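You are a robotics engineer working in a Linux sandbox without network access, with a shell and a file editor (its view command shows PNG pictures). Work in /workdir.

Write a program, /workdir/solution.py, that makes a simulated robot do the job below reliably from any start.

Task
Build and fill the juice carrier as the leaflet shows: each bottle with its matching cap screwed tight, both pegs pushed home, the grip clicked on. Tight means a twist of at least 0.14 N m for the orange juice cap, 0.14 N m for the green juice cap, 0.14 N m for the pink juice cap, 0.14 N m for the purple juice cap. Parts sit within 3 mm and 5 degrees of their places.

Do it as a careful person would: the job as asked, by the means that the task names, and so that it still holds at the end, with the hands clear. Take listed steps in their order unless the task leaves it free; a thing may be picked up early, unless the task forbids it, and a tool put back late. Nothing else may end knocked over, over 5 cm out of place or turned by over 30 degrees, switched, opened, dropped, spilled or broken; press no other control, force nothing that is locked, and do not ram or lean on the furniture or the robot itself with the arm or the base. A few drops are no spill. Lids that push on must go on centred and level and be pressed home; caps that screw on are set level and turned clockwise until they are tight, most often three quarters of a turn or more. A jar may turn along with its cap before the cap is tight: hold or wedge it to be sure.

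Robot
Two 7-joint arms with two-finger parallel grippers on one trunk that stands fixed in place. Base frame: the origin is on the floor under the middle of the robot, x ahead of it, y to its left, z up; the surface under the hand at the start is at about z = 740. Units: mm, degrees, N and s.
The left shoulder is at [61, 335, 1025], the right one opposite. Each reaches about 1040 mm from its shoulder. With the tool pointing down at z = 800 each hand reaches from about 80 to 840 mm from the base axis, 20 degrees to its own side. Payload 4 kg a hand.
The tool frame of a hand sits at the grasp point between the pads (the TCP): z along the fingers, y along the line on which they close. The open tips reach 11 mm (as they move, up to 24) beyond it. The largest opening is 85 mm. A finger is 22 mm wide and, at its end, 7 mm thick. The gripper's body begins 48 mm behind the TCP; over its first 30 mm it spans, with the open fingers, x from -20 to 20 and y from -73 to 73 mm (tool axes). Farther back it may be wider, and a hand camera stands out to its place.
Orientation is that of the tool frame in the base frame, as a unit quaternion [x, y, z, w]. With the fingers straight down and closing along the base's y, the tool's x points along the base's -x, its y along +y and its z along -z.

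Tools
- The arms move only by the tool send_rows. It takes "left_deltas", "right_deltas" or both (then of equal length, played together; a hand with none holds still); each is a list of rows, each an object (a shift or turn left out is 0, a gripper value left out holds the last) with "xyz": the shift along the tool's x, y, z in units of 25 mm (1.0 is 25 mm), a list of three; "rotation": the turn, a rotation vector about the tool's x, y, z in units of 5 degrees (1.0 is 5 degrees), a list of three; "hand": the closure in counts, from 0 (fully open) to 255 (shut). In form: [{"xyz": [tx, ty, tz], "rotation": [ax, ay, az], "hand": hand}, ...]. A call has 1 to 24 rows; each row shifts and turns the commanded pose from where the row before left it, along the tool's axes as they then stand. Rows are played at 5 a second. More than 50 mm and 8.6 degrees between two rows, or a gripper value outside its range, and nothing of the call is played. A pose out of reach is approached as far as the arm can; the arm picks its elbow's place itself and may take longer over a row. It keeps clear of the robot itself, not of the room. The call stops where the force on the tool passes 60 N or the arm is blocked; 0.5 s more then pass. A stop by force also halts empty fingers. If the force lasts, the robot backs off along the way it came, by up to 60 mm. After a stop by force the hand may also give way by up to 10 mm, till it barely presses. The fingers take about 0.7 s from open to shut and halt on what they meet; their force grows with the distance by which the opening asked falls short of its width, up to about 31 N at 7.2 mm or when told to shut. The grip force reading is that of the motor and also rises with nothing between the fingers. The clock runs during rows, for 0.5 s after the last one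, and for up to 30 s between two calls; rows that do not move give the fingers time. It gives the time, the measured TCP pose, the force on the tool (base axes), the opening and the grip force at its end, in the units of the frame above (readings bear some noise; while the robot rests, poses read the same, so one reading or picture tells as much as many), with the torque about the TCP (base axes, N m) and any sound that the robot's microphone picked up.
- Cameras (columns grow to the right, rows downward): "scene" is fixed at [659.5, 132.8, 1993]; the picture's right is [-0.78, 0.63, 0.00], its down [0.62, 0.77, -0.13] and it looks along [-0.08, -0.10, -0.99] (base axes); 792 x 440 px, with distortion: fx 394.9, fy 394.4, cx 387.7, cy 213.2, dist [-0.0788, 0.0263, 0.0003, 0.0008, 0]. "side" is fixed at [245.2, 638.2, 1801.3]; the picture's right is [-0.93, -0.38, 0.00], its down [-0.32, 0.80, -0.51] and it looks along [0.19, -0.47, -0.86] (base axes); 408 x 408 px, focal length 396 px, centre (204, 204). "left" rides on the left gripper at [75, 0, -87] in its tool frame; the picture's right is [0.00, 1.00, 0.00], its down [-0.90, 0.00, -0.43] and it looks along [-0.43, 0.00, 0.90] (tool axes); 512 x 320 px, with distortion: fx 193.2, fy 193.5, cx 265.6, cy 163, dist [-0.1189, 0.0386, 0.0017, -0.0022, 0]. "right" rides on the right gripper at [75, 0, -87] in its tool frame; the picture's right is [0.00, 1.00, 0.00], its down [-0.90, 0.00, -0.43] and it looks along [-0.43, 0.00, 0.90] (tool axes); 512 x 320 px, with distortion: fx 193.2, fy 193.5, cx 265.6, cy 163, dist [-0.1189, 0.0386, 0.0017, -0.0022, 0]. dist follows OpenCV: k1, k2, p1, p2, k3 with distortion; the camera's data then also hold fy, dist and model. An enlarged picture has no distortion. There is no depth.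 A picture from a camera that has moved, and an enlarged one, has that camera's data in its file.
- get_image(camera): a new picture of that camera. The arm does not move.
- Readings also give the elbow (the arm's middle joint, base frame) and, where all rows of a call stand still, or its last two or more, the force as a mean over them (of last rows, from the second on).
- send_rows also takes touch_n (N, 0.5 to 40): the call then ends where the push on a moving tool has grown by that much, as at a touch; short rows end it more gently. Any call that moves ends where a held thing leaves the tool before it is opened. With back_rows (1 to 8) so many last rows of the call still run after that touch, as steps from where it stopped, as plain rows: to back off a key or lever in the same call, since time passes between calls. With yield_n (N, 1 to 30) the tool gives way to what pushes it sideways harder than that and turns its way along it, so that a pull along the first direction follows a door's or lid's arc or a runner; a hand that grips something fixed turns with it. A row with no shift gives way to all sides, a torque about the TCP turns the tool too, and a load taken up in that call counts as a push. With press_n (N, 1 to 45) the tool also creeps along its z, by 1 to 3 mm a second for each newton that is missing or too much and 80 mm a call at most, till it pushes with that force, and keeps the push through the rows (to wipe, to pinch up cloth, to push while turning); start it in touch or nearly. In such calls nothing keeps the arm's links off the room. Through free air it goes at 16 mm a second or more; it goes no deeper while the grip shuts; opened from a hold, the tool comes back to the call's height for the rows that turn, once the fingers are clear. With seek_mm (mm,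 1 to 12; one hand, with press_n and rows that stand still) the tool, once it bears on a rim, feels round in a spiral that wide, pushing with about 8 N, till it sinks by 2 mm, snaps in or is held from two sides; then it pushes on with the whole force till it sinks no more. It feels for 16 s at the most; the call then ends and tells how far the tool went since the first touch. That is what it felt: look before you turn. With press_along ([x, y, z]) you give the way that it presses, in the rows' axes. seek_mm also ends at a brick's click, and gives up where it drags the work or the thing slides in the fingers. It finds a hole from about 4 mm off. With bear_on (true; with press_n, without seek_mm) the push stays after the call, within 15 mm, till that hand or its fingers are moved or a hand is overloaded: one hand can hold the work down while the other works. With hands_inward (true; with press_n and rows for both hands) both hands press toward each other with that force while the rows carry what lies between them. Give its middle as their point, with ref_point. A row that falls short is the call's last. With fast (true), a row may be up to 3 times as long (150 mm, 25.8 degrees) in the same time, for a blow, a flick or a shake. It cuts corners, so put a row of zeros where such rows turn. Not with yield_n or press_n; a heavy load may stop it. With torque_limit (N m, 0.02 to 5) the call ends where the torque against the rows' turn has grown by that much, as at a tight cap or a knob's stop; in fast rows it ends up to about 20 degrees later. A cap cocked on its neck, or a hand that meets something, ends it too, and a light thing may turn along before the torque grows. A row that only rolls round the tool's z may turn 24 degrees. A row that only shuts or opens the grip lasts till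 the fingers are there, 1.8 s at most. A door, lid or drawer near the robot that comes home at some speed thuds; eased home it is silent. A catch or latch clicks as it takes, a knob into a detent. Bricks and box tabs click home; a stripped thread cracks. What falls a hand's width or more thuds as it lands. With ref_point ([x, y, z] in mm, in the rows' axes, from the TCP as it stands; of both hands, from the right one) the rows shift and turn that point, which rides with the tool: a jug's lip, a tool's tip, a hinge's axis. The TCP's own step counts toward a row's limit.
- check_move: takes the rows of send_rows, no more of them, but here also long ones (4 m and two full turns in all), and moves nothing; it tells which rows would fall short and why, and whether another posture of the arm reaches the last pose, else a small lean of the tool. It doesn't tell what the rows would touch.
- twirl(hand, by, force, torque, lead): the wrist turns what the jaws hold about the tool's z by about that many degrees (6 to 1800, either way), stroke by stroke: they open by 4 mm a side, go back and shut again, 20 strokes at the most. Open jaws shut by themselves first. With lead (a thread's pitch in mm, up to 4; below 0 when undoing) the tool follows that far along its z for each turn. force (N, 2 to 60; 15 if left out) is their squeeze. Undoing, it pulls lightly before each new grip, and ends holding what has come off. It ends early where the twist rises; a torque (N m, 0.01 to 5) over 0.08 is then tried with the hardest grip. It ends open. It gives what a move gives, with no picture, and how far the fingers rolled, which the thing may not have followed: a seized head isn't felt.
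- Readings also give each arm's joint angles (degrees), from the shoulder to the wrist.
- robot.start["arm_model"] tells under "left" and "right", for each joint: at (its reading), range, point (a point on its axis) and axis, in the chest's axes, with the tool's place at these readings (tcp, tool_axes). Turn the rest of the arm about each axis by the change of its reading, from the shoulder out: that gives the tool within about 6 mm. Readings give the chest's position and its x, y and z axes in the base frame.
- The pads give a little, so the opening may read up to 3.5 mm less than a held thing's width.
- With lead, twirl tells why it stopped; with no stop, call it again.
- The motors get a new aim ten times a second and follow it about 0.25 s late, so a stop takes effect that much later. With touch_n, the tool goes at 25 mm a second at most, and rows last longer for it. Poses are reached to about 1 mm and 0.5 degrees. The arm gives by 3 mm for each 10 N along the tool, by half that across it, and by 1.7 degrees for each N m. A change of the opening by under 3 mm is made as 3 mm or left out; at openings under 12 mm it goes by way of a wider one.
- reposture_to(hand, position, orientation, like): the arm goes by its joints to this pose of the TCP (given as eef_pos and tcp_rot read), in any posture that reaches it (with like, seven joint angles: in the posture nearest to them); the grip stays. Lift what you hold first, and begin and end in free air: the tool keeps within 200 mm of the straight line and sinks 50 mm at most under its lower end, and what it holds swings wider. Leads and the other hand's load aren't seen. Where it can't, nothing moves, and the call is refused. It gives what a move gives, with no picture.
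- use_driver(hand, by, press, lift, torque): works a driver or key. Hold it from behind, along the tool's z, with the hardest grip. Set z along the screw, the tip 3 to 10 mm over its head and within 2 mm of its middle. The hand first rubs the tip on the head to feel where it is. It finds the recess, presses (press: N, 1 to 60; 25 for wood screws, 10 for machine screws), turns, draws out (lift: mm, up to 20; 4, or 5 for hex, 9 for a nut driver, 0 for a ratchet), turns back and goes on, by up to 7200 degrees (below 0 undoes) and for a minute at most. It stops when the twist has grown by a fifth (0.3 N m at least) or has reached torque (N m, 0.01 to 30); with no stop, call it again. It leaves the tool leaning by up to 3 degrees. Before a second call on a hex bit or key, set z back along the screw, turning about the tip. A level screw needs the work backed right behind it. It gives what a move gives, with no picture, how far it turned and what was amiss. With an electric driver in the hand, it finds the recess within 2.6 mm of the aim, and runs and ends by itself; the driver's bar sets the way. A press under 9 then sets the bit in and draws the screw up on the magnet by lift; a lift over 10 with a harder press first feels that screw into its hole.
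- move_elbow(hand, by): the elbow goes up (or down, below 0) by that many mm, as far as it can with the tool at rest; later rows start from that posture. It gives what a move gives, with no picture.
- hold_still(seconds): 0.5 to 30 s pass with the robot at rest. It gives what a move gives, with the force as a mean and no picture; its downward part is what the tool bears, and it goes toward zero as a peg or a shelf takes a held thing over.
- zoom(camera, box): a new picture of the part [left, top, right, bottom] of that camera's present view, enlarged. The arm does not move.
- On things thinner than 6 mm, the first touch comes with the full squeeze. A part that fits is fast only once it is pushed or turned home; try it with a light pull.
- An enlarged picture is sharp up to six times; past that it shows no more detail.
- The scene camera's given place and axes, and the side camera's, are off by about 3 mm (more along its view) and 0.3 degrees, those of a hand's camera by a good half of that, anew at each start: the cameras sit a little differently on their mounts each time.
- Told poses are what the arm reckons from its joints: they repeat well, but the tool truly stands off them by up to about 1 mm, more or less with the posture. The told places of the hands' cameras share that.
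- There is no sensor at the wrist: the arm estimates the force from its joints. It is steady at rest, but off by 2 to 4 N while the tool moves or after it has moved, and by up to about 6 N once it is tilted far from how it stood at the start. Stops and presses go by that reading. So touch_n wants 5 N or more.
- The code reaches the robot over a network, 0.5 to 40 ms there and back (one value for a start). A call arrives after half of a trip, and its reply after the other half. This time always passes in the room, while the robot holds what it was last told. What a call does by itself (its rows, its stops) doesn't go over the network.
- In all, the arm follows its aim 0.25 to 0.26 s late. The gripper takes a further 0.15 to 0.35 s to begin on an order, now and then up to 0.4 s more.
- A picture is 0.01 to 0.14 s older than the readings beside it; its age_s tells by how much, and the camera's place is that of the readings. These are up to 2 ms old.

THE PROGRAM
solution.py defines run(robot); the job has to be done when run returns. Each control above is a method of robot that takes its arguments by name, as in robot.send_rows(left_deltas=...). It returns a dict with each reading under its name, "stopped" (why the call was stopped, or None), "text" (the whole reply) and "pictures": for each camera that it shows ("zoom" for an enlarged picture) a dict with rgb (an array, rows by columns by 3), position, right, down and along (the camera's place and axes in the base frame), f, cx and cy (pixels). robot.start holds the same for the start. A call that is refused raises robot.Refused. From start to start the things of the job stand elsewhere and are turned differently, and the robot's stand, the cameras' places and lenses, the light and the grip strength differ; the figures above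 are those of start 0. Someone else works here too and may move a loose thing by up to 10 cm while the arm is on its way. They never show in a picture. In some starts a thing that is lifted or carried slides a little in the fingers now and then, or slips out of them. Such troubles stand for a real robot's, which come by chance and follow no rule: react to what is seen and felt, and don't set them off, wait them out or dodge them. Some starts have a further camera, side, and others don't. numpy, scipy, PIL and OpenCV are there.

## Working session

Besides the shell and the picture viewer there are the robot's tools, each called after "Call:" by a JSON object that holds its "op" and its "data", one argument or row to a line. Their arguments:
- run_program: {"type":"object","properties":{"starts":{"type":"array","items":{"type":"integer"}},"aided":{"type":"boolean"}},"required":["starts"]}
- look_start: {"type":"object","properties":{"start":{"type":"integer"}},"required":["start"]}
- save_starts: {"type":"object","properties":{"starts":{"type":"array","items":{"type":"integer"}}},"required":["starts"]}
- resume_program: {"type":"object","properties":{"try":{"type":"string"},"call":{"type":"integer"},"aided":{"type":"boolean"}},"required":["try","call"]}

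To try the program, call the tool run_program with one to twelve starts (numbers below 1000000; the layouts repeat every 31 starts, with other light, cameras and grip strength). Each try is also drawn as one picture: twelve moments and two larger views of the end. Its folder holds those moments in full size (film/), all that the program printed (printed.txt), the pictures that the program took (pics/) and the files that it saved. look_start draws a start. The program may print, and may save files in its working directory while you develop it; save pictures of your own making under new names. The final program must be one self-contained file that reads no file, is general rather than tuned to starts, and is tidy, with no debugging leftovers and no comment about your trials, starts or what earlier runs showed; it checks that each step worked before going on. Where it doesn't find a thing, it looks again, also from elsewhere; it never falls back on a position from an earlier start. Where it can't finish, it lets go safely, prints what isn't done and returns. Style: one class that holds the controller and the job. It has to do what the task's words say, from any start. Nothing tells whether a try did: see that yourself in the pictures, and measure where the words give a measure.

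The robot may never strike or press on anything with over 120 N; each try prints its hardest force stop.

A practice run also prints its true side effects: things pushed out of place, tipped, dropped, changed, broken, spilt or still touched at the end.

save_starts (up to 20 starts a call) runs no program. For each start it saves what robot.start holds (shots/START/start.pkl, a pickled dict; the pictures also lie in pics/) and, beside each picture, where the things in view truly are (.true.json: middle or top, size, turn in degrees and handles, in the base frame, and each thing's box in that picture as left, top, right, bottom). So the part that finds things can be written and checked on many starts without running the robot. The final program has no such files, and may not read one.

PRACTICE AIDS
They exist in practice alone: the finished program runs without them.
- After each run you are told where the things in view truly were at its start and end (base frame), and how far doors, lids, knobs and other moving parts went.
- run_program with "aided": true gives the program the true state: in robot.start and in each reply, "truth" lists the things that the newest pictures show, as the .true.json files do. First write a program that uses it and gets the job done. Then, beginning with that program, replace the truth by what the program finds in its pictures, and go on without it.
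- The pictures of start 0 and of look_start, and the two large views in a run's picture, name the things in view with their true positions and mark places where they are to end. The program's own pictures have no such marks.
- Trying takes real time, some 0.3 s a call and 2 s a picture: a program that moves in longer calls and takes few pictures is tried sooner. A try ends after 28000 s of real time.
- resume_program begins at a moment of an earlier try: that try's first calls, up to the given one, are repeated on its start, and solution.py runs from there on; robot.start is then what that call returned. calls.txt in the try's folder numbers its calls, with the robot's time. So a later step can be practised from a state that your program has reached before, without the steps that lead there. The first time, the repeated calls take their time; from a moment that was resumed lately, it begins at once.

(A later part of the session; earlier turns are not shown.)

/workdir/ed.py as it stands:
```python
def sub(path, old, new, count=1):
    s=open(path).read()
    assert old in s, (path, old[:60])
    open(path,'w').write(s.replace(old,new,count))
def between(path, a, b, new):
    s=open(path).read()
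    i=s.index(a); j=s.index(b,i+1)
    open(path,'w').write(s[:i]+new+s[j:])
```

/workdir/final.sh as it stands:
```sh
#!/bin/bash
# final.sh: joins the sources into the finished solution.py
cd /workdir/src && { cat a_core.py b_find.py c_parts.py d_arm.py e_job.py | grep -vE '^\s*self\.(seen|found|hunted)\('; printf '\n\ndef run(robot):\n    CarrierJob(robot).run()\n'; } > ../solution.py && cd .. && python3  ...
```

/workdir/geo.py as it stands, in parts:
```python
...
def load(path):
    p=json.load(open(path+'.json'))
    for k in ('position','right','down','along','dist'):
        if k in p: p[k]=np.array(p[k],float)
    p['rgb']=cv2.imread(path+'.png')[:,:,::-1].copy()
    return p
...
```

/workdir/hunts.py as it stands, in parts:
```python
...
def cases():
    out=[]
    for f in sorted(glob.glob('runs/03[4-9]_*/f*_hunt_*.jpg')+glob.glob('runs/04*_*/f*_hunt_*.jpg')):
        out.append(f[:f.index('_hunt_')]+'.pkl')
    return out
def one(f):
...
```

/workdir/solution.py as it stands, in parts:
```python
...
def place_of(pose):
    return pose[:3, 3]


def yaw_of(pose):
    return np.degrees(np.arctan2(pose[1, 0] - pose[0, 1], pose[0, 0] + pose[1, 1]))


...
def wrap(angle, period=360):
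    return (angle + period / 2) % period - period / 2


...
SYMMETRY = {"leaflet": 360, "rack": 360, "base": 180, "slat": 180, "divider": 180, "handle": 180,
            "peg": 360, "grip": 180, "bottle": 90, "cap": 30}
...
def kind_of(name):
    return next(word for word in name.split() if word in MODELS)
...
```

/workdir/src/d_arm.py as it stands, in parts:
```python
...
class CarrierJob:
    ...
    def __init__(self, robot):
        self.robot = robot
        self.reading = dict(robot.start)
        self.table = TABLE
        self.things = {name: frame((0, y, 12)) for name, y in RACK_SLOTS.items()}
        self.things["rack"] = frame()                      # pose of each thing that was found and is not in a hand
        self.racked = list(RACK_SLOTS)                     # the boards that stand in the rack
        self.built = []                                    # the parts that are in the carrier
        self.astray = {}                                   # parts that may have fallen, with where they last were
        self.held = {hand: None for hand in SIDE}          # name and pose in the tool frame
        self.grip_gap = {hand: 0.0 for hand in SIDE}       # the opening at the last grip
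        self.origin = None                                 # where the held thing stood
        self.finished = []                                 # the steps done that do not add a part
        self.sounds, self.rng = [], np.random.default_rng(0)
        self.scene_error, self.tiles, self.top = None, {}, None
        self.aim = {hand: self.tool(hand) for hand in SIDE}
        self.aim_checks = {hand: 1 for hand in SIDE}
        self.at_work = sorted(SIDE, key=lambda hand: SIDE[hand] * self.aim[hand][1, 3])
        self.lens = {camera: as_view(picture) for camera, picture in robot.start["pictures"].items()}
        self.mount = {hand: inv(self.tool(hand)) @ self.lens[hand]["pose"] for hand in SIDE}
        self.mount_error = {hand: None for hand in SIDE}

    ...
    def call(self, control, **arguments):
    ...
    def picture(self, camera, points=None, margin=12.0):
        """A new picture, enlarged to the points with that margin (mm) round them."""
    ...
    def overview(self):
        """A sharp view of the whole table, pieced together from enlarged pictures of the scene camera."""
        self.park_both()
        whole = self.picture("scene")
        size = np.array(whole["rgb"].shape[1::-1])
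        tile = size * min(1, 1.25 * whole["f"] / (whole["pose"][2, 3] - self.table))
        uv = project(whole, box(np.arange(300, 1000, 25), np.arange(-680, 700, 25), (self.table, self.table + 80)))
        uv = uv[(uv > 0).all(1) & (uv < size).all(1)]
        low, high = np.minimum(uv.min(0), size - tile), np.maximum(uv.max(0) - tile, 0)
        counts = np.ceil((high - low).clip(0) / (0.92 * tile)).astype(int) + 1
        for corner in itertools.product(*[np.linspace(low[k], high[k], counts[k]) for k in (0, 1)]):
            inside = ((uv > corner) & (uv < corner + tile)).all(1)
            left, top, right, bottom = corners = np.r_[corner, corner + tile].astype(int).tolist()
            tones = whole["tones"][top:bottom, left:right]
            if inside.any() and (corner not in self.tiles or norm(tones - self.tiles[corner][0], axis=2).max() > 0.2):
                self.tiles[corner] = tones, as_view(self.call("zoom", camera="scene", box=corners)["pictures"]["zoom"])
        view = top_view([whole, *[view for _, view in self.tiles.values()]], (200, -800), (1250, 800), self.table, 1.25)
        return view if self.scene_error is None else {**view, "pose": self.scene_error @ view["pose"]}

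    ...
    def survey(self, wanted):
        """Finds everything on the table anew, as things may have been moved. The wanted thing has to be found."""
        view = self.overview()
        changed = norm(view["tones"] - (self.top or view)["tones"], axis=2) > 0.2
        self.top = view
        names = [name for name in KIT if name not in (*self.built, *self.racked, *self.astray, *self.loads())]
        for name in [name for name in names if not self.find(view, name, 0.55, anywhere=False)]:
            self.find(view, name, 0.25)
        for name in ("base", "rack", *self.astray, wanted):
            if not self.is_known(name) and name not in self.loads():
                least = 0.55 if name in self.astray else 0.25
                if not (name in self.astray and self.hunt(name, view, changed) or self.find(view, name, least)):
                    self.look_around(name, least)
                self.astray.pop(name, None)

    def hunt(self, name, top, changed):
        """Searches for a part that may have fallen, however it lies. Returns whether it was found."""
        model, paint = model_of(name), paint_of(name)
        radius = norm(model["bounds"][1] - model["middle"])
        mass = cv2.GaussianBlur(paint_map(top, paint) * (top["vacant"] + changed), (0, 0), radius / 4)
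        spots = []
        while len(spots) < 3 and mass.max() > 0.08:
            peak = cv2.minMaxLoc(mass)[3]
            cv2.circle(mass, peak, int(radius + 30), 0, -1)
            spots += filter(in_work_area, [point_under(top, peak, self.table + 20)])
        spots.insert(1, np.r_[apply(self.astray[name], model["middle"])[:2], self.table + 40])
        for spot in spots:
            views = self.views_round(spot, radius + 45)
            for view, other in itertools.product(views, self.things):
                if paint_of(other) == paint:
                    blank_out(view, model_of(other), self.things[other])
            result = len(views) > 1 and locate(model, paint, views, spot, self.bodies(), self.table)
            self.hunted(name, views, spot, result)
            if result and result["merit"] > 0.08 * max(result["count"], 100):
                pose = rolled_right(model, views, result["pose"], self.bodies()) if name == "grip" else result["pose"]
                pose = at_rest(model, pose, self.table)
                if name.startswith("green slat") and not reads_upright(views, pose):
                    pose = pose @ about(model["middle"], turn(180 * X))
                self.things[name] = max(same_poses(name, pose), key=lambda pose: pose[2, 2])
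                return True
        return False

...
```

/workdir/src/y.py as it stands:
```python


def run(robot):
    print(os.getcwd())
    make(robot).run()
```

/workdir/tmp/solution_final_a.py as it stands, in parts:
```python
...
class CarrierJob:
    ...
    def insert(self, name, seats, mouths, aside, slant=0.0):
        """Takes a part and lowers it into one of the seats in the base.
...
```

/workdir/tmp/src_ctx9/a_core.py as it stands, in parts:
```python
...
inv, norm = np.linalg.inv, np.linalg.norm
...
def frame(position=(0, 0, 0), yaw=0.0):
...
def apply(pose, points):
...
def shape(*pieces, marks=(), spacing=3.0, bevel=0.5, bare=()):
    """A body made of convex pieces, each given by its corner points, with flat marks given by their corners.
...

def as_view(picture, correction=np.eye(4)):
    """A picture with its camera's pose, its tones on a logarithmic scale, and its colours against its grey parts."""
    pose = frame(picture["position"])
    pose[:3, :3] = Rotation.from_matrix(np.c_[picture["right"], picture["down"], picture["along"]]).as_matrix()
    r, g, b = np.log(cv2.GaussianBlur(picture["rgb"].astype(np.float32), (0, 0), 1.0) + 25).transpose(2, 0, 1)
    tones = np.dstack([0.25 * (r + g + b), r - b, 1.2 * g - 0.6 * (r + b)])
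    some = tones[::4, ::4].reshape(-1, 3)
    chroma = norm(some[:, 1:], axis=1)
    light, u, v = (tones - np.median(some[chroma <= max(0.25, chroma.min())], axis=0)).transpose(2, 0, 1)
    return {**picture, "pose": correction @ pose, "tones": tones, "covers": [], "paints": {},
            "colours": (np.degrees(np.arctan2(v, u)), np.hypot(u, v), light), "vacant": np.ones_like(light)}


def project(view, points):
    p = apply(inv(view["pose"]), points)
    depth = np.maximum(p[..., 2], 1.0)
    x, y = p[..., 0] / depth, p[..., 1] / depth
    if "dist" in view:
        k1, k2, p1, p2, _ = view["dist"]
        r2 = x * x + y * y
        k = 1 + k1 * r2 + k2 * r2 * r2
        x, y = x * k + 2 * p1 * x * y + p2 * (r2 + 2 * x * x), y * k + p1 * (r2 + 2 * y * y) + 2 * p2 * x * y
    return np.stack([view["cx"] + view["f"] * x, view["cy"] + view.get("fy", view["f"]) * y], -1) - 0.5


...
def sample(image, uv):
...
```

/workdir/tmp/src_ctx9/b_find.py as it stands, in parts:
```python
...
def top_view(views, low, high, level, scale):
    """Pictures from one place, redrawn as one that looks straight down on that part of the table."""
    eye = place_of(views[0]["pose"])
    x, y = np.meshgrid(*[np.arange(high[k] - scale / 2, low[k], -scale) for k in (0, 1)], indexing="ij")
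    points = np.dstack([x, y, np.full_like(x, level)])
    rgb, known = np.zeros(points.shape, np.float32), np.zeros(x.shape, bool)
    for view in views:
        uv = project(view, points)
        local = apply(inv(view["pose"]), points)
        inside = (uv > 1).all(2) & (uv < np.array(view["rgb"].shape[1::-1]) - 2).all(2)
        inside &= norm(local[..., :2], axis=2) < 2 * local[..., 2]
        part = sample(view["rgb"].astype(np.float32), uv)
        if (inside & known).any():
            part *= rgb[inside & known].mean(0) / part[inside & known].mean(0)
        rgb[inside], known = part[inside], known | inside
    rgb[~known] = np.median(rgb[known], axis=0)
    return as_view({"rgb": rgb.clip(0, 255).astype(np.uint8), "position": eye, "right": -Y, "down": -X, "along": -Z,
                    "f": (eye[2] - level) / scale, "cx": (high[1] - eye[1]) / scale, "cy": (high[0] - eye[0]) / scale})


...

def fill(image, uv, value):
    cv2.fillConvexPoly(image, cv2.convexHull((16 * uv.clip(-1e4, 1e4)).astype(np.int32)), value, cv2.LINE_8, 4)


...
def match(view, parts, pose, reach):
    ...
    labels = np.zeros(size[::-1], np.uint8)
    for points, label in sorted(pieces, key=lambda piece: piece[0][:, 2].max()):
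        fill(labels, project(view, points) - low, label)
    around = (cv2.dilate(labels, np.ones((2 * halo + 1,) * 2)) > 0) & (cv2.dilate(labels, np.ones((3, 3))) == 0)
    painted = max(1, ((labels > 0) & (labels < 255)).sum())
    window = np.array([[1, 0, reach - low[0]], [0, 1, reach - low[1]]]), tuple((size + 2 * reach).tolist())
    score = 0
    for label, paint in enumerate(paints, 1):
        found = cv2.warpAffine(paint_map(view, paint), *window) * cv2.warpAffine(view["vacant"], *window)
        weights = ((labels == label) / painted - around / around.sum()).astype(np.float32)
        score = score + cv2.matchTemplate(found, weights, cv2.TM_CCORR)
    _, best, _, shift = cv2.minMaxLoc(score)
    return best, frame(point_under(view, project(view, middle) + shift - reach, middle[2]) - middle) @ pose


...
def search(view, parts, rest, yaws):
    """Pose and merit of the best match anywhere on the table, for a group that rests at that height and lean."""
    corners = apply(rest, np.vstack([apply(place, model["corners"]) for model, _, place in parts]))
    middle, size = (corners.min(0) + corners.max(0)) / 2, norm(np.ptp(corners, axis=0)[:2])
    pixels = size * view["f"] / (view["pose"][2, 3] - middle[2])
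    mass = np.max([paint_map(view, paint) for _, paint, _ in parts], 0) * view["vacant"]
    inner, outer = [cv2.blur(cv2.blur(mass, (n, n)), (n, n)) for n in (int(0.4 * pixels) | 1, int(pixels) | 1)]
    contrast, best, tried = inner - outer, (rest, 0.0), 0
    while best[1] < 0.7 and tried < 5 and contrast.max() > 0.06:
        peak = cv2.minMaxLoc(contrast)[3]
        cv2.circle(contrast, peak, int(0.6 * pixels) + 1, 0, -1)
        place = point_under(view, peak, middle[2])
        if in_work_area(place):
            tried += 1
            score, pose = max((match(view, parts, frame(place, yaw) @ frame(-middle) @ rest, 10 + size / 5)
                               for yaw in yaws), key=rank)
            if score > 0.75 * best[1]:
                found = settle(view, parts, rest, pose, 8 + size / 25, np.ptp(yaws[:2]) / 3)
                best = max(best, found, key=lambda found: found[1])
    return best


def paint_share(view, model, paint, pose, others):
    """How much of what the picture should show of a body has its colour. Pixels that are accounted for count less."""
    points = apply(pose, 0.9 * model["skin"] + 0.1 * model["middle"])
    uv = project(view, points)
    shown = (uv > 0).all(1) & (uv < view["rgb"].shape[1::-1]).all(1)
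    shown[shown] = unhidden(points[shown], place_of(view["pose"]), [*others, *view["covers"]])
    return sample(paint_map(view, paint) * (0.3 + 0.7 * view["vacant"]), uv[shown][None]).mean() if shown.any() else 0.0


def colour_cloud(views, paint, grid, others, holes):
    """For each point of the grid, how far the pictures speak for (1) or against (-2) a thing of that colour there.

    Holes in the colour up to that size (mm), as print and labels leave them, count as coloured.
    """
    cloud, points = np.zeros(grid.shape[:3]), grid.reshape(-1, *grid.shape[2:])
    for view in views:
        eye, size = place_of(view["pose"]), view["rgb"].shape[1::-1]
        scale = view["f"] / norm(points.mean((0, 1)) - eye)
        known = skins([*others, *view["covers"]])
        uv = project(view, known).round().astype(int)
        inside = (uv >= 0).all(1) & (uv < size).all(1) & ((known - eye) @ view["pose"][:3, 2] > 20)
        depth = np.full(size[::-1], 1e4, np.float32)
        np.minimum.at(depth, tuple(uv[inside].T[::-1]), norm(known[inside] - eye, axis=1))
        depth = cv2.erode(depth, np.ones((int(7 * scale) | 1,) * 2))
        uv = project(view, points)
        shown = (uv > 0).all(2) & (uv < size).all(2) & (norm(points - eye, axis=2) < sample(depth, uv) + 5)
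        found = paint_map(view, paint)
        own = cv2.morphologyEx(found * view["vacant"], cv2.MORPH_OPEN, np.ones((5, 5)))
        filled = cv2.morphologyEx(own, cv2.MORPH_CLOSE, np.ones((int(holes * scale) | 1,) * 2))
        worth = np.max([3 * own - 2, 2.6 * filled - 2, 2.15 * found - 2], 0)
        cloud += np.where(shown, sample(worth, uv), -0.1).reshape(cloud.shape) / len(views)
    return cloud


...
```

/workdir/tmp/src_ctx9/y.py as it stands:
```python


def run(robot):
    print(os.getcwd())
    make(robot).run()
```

View /workdir/runs/044_start3110/film.png

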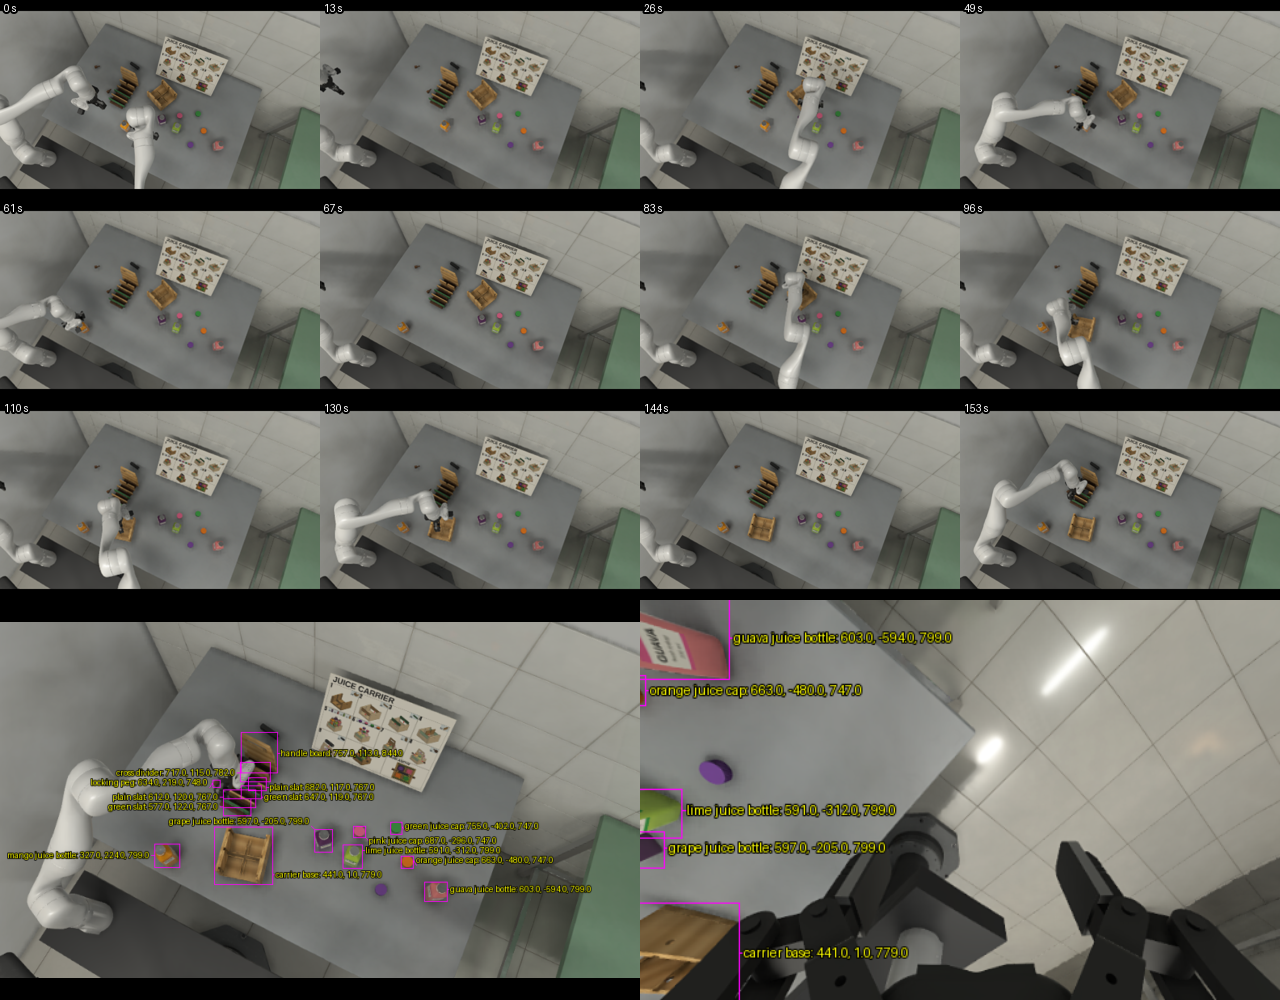

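```bash
cd /workdir && grep -n 'paint_map\|self\.top\|self\.tiles\|self\.lens\|\.top\b' src/*.py *.py | grep -v '^solution\|^t[0-9]' | cut -c1-170; cat > tmp/e1.py <<'EOF'
import sys; sys.path.insert(0,'/workdir')
from ed import *
between('src/a_core.py','def as_view(picture','def project(view','''def as_camera(picture, correction=np.eye(4)):
    """A picture with its camera's pose."""
    pose = frame(picture["position"])
    pose[:3, :3] = Rotation.from_matrix(np.c_[picture["right"], picture["down"], picture["along"]]).as_matrix()
    return {**picture, "pose": correction @ pose}


def as_view(picture, correction=np.eye(4)):
    """A picture with its camera's pose, its tones on a logarithmic scale, and its colours against its grey parts."""
    mixing = np.array([[0.25, 0.25, 0.25], [1, 0, -1], [-0.6, 1.2, -0.6]])
    tones = cv2.transform(np.log(cv2.GaussianBlur(picture["rgb"].astype(np.float32), (0, 0), 1.0) + 25), mixing)
    some = tones[::4, ::4].reshape(-1, 3)
    chroma = norm(some[:, 1:], axis=1)
    grey = np.median(some[chroma <= max(0.25, chroma.min())], axis=0)
    light, u, v = [tones[..., k] - grey[k] for k in range(3)]
    return {**as_camera(picture, correction), "tones": tones, "covers": [], "paints": {},
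            "colours": (np.degrees(np.arctan2(v, u)), np.hypot(u, v), light), "vacant": np.ones_like(light)}


''')
between('src/b_find.py','    x, y = np.meshgrid(*[np.arange(high[k] - scale / 2','def fill(image','''    x, y = np.meshgrid(*[np.arange(high[k] - 2 * scale, low[k], -4 * scale) for k in (0, 1)], indexing="ij")
    points, size = np.dstack([x, y, np.full_like(x, level)]), (4 * x.shape[1], 4 * x.shape[0])
    rgb, known = np.zeros((*size[::-1], 3), np.uint8), np.zeros(size[::-1], bool)
    for view in views:
        local, (height, width) = apply(inv(view["pose"]), points), view["rgb"].shape[:2]
        coarse = [*project(view, points).transpose(2, 0, 1), 2 * local[..., 2] - norm(local[..., :2], axis=2)]
        u, v, ahead = [cv2.resize(values.astype(np.float32), size) for values in coarse]
        inside = (u > 1) & (v > 1) & (u < width - 2) & (v < height - 2) & (ahead > 0)
        part, shared = cv2.remap(view["rgb"], u, v, cv2.INTER_LINEAR), inside & known
        if shared.any():
            part = cv2.transform(part, np.diag(rgb[shared].mean(0) / part[shared].mean(0)))
        rgb, known = np.where(inside[..., None], part, rgb), known | inside
    rgb[~known] = np.median(rgb[::4, ::4][known[::4, ::4]], axis=0)
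    return as_view({"rgb": rgb, "position": eye, "right": -Y, "down": -X, "along": -Z,
                    "f": (eye[2] - level) / scale, "cx": (high[1] - eye[1]) / scale, "cy": (high[0] - eye[0]) / scale})


def paint_map(view, paint):
    """How well (0 to 255) each pixel fits a colour."""
    if paint not in view["paints"]:
        worth = 255
        for value, (low, high), soft in zip(view["colours"], paint, (4, 0.08, 0.1)):
            worth *= (np.minimum(value - low, high - value) / soft + 1).clip(0, 1)
        view["paints"][paint] = worth.astype(np.uint8)
    return view["paints"][paint]


''')
sub('src/b_find.py','cv2.warpAffine(view["vacant"], *window)\n','cv2.warpAffine(view["vacant"], *window) / 255\n')
sub('src/b_find.py','for _, paint, _ in parts], 0) * view["vacant"]\n','for _, paint, _ in parts], 0) * view["vacant"] / 255\n')
sub('src/b_find.py','''    return sample(paint_map(view, paint) * (0.3 + 0.7 * view["vacant"]), uv[shown][None]).mean() if shown.any() else 0.0''',
'''    worth = paint_map(view, paint) * (0.3 + 0.7 * view["vacant"]) / 255
    return sample(worth, uv[shown][None]).mean() if shown.any() else 0.0''')
sub('src/b_find.py','        found = paint_map(view, paint)\n','        found = paint_map(view, paint).astype(np.float32) / 255\n')
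sub('src/d_arm.py','paint_map(top, paint) * (top["vacant"] + changed), (0, 0)','paint_map(top, paint) * (top["vacant"] + changed) / 255, (0, 0)')
sub('src/d_arm.py','{camera: as_view(picture) for camera','{camera: as_camera(picture) for camera')
sub('src/d_arm.py','self.scene_error, self.tiles, self.top = None, {}, None','self.scene_error, self.tiles, self.last_tones = None, {}, None')
sub('src/d_arm.py','''                self.tiles[corner] = tones, as_view(self.call("zoom", camera="scene", box=corners)["pictures"]["zoom"])
''','''                picture = self.call("zoom", camera="scene", box=corners)["pictures"]["zoom"]
                self.tiles[corner] = tones.copy(), as_camera(picture)
''')
sub('src/d_arm.py','''        changed = norm(view["tones"] - (self.top or view)["tones"], axis=2) > 0.2
        self.top = view
''','''        changed = self.last_tones is not None and norm(view["tones"] - self.last_tones, axis=2) > 0.2
        self.last_tones = view["tones"]
''')
EOF
python3 tmp/e1.py && ./final.sh && python3 mem.py solution 044_start3110
```

```text
src/b_find.py:29:def paint_map(view, paint):
src/b_find.py:74:        found = cv2.warpAffine(paint_map(view, paint), *window) * cv2.warpAffine(view["vacant"], *window)
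src/b_find.py:99:    mass = np.max([paint_map(view, paint) for _, paint, _ in parts], 0) * view["vacant"]
src/b_find.py:122:    return sample(paint_map(view, paint) * (0.3 + 0.7 * view["vacant"]), uv[shown][None]).mean() if shown.any() else 0.0
src/b_find.py:142:        found = paint_map(view, paint)
src/d_arm.py:140:        self.scene_error, self.tiles, self.top = None, {}, None
src/d_arm.py:144:        self.lens = {camera: as_view(picture) for camera, picture in robot.start["pictures"].items()}
src/d_arm.py:145:        self.mount = {hand: inv(self.tool(hand)) @ self.lens[hand]["pose"] for hand in SIDE}
src/d_arm.py:405:        lens = dict(self.lens[camera])
src/d_arm.py:464:            if inside.any() and (corner not in self.tiles or norm(tones - self.tiles[corner][0], axis=2).max() > 0.2):
src/d_arm.py:465:                self.tiles[corner] = tones, as_view(self.call("zoom", camera="scene", box=corners)["pictures"]["zoom"])
src/d_arm.py:466:        view = top_view([whole, *[view for _, view in self.tiles.values()]], (200, -800), (1250, 800), self.table, 1.25)
src/d_arm.py:497:        changed = norm(view["tones"] - (self.top or view)["tones"], axis=2) > 0.2
src/d_arm.py:498:        self.top = view
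src/d_arm.py:513:        mass = cv2.GaussianBlur(paint_map(top, paint) * (top["vacant"] + changed), (0, 0), radius / 4)
src/dev.py:143:        s["lens"] = {c: {**slim(l), "rgb": np.zeros(l["rgb"].shape[:2] + (0,))} for c, l in self.lens.items()}
ok 2139
numpy+cv2 {'VmHWM': 43, 'RssAnon': 16, 'RssFile': 26}
import {'VmHWM': 97, 'RssAnon': 46, 'RssFile': 51}
044_start3110 (440, 792, 3) 6 tiles 3.9s {'VmHWM': 200, 'RssAnon': 140, 'RssFile': 59}
044_start3110 (440, 792, 3) 6 tiles 1.8s {'VmHWM': 228, 'RssAnon': 140, 'RssFile': 59}
044_start3110 (440, 792, 3) 6 tiles 1.8s {'VmHWM': 228, 'RssAnon': 128, 'RssFile': 59}
```

```bash
cd /workdir && sed -i 's/for n in range(3):/for n in range(1):/' mem.py && R=$(cd runs; ls -d 04[1-4]*) && (python3 mem.py solution_final_a $R > tmp/m_old.txt & python3 mem.py solution $R > tmp/m_new.txt; wait); cut -c1-120 tmp/m_new.txt | tail -20; python3 - <<'EOF'
import pickle,numpy as np,sys
sys.path.insert(0,'/workdir')
from solution import *
a=pickle.load(open('/workdir/tmp/mem_solution_final_a.pkl','rb')); b=pickle.load(open('/workdir/tmp/mem_solution.pkl','rb'))
for r in a:
    assert set(a[r])==set(b[r]),(r,set(a[r])^set(b[r]))
    d={n:(round(float(norm(place_of(a[r][n]-b[r][n]))),1),round(float(wrap(yaw_of(inv(a[r][n])@b[r][n]),SYMMETRY[kind_of(n)])),1)) for n in a[r]}
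    print(r,len(d),{n:v for n,v in d.items() if v[0]>1.5 or (abs(v[1])>3 and 'cap' not in n)})
EOF
cat hunts.py | head -30
```

```text
041_start19 (440, 792, 3) 4 tiles 3.6s {'VmHWM': 200, 'RssAnon': 111, 'RssFile': 59}
041_start20 (440, 792, 3) 6 tiles 3.8s {'VmHWM': 210, 'RssAnon': 150, 'RssFile': 59}
041_start21 (440, 792, 3) 6 tiles 3.3s {'VmHWM': 210, 'RssAnon': 119, 'RssFile': 59}
041_start22 (440, 792, 3) 4 tiles 4.4s {'VmHWM': 210, 'RssAnon': 123, 'RssFile': 59}
042_start23 (440, 792, 3) 4 tiles 4.0s {'VmHWM': 210, 'RssAnon': 120, 'RssFile': 59}
042_start24 (440, 792, 3) 6 tiles 4.1s {'VmHWM': 216, 'RssAnon': 125, 'RssFile': 59}
042_start25 (440, 792, 3) 6 tiles 4.1s {'VmHWM': 216, 'RssAnon': 129, 'RssFile': 59}
042_start26 (440, 792, 3) 6 tiles 3.0s {'VmHWM': 216, 'RssAnon': 132, 'RssFile': 59}
043_start27 (440, 792, 3) 6 tiles 4.2s {'VmHWM': 216, 'RssAnon': 131, 'RssFile': 59}
043_start28 (440, 792, 3) 4 tiles 3.9s {'VmHWM': 217, 'RssAnon': 133, 'RssFile': 59}
043_start29 (440, 792, 3) 6 tiles 3.7s {'VmHWM': 217, 'RssAnon': 128, 'RssFile': 59}
043_start30 (440, 792, 3) 6 tiles 4.3s {'VmHWM': 217, 'RssAnon': 129, 'RssFile': 59}
044_start1248 (440, 792, 3) 4 tiles 4.3s {'VmHWM': 217, 'RssAnon': 156, 'RssFile': 59}
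044_start2179 (440, 792, 3) 4 tiles 3.5s {'VmHWM': 217, 'RssAnon': 132, 'RssFile': 59}
044_start311 (440, 792, 3) 4 tiles 4.9s {'VmHWM': 224, 'RssAnon': 130, 'RssFile': 59}
044_start3110 (440, 792, 3) 6 tiles 3.9s {'VmHWM': 224, 'RssAnon': 130, 'RssFile': 59}
044_start4030 (440, 792, 3) 4 tiles 3.5s {'VmHWM': 224, 'RssAnon': 135, 'RssFile': 59}
044_start5585 (440, 792, 3) 6 tiles 4.3s {'VmHWM': 234, 'RssAnon': 174, 'RssFile': 59}
044_start6206 (440, 792, 3) 6 tiles 3.7s {'VmHWM': 233, 'RssAnon': 144, 'RssFile': 59}
044_start937 (440, 792, 3) 6 tiles 3.4s {'VmHWM': 233, 'RssAnon': 146, 'RssFile': 59}
041_start19 20 {'purple bottle': (0.4, 4.9)}
041_start20 20 {}
041_start21 20 {}
041_start22 20 {}
042_start23 20 {}
042_start24 20 {}
042_start25 19 {}
042_start26 20 {}
043_start27 20 {}
043_start28 20 {}
043_start29 20 {'green slat 1': (4.2, -0.6), 'plain slat 1': (3.8, -0.6), 'green slat 2': (3.5, -0.6), 'plain slat 2': (3.1, -0.6), 'divider': (2.7, -0.6), 'handle': (2.3, -0.6), 'rack': (2.7, -0.6)}
043_start30 19 {}
044_start1248 20 {}
044_start2179 20 {}
044_start311 19 {}
044_start3110 20 {}
044_start4030 20 {}
044_start5585 19 {}
044_start6206 20 {'grip': (1.2, 3.1)}
044_start937 20 {}
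import sys,glob,pickle,time,os
os.environ['OMP_NUM_THREADS']='1'; os.environ['OPENBLAS_NUM_THREADS']='1'
from t16 import *
from multiprocessing import Pool
REV={v:k for k,v in TRUE.items()}
def cases():
    out=[]
    for f in sorted(glob.glob('runs/03[4-9]_*/f*_hunt_*.jpg')+glob.glob('runs/04*_*/f*_hunt_*.jpg')):
        out.append(f[:f.index('_hunt_')]+'.pkl')
    return out
def one(f):
    cv2.setNumThreads(1)
    d=pickle.load(open(f,'rb')); name=d['name']; views=[revive(v) for v in d['views']]
    tn=REV.get(name) or {'peg':'locking peg'}.get(kind_of(name),sort_of(name))
    tr=[np.array(t['centre'],float) for t in d['truth'] if t['name']==tn]
    near=min(tr,key=lambda c:norm(c-d['spot'])) if tr else None
    for v in views:
        for o,p in d['things'].items():
            if paint_of(o)==paint_of(name): blank_out(v,model_of(o),p)
    t=time.time()
    r=locate(model_of(name),paint_of(name),views,d['spot'],[(model_of(o),p) for o,p in d['things'].items()],TABLE)
    s=f"{f[5:]:24s} {name:14s} off {norm(near[:2]-d['spot'][:2]) if tr else -1:4.0f} "
    if r:
        if name=='grip': r['pose']=rolled_right(MODELS[name],views,r['pose'],[(model_of(o),p) for o,p in d['things'].items()])
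        mid=apply(r['pose'],model_of(name)['middle'])
        s+=f"sup {r['support']:.2f}/{r['count']:4d} col {r["share"]:.2f} M {r["merit"]/max(80,r["count"]):.2f} err {norm(mid-near) if tr else -1:5.1f} up {r['pose'][2,:3].round(2)}"
    return s+f" {time.time()-t:.0f}s"
if __name__=='__main__':
    C=[c for c in cases() if all(a in c+pickle.load(open(c,"rb"))["name"] for a in sys.argv[1:])]
    with Pool(2) as p:
```

```bash
cd /workdir && cat > tmp/m2.py <<'EOF'
import sys; sys.path.insert(0,'/workdir')
import tracemalloc
import hunts, solution
def traced(f):
    def g(*a,**k):
        base=tracemalloc.get_traced_memory()[0]; tracemalloc.reset_peak(); r=f(*a,**k)
        peaks[f.__name__]=max(peaks.get(f.__name__,0),(tracemalloc.get_traced_memory()[1]-base)>>20); return r
    return g
peaks={}
for n in ('colour_cloud','cloud_poses','fit','box_distance','can_lie','paint_share'): setattr(solution,n,traced(getattr(solution,n)))
tracemalloc.start()
for c in hunts.cases()[-14::2]: print(hunts.one(c),flush=True)
print(peaks)
import dry5
for c in (0,1,2,5): print(dry5.one((3,c))[:80])
print(peaks, tracemalloc.get_traced_memory()[0]>>20)
EOF
python3 tmp/m2.py 2>&1 | tail -16 | cut -c1-200
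```

```text
Traceback (most recent call last):
  File "/workdir/tmp/m2.py", line 3, in <module>
    import hunts, solution
  File "/workdir/hunts.py", line 5, in <module>
    REV={v:k for k,v in TRUE.items()}
                        ^^^^
NameError: name 'TRUE' is not defined. Did you mean: 'True'?
```

```bash
cd /workdir && ./build.sh dev.py y.py >/dev/null; python3 tmp/m2.py 2>&1 | tail -16 | cut -c1-200; ./final.sh
```

```text
040_start17/f053.pkl     divider        off   -1 sup 0.99/ 792 col 0.99 M 0.53 err  -1.0 up [ 0. -1. -0.] 13s
040_start17/f147.pkl     peg 2          off   -1 sup 0.87/ 338 col 0.96 M 0.40 err  -1.0 up [-0.01 -0.04 -1.  ] 9s
040_start18/f061.pkl     purple bottle  off   -1 sup 0.32/ 508 col 0.54 M -0.07 err  -1.0 up [ 0.31 -0.12 -0.94] 11s
040_start18/f136.pkl     peg 1          off   -1 sup 0.80/ 369 col 0.95 M 0.33 err  -1.0 up [-0.02 -0.05 -1.  ] 9s
040_start18/f151.pkl     peg 2          off   -1 sup 0.79/ 327 col 0.98 M 0.33 err  -1.0 up [-0.02 -0.02  1.  ] 9s
040_start4/f069.pkl      pink bottle    off   -1 sup 0.74/ 599 col 0.73 M 0.22 err  -1.0 up [ 0.01  1.   -0.  ] 14s
040_start4/f142.pkl      peg 1          off   -1 sup 0.73/ 352 col 0.96 M 0.27 err  -1.0 up [0.   0.02 1.  ] 10s
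{'colour_cloud': 42, 'cloud_poses': 49, 'fit': 15, 'paint_share': 2, 'can_lie': 1}
ok 3 green slat 1 [90, 0, 0] [696, 159] 6s take l3 | down
ok 3 divider [90, 0, 0] [789, 212] 16s tle l0+0+0>[530, 175]z1 | !! | drag l [18
ok 3 pink bottle [90, 0, 0] [630, -314] 1s tle r0+2+0>[580, -300]z1
ok 3 pink cap [180, 0, 0] [729, -287] 6s cap r2+0+0>[580, -300]z0 | cap r2+0+1>[
{'colour_cloud': 42, 'cloud_poses': 49, 'fit': 15, 'paint_share': 2, 'can_lie': 1, 'box_distance': 4} 5
ok 2139
```

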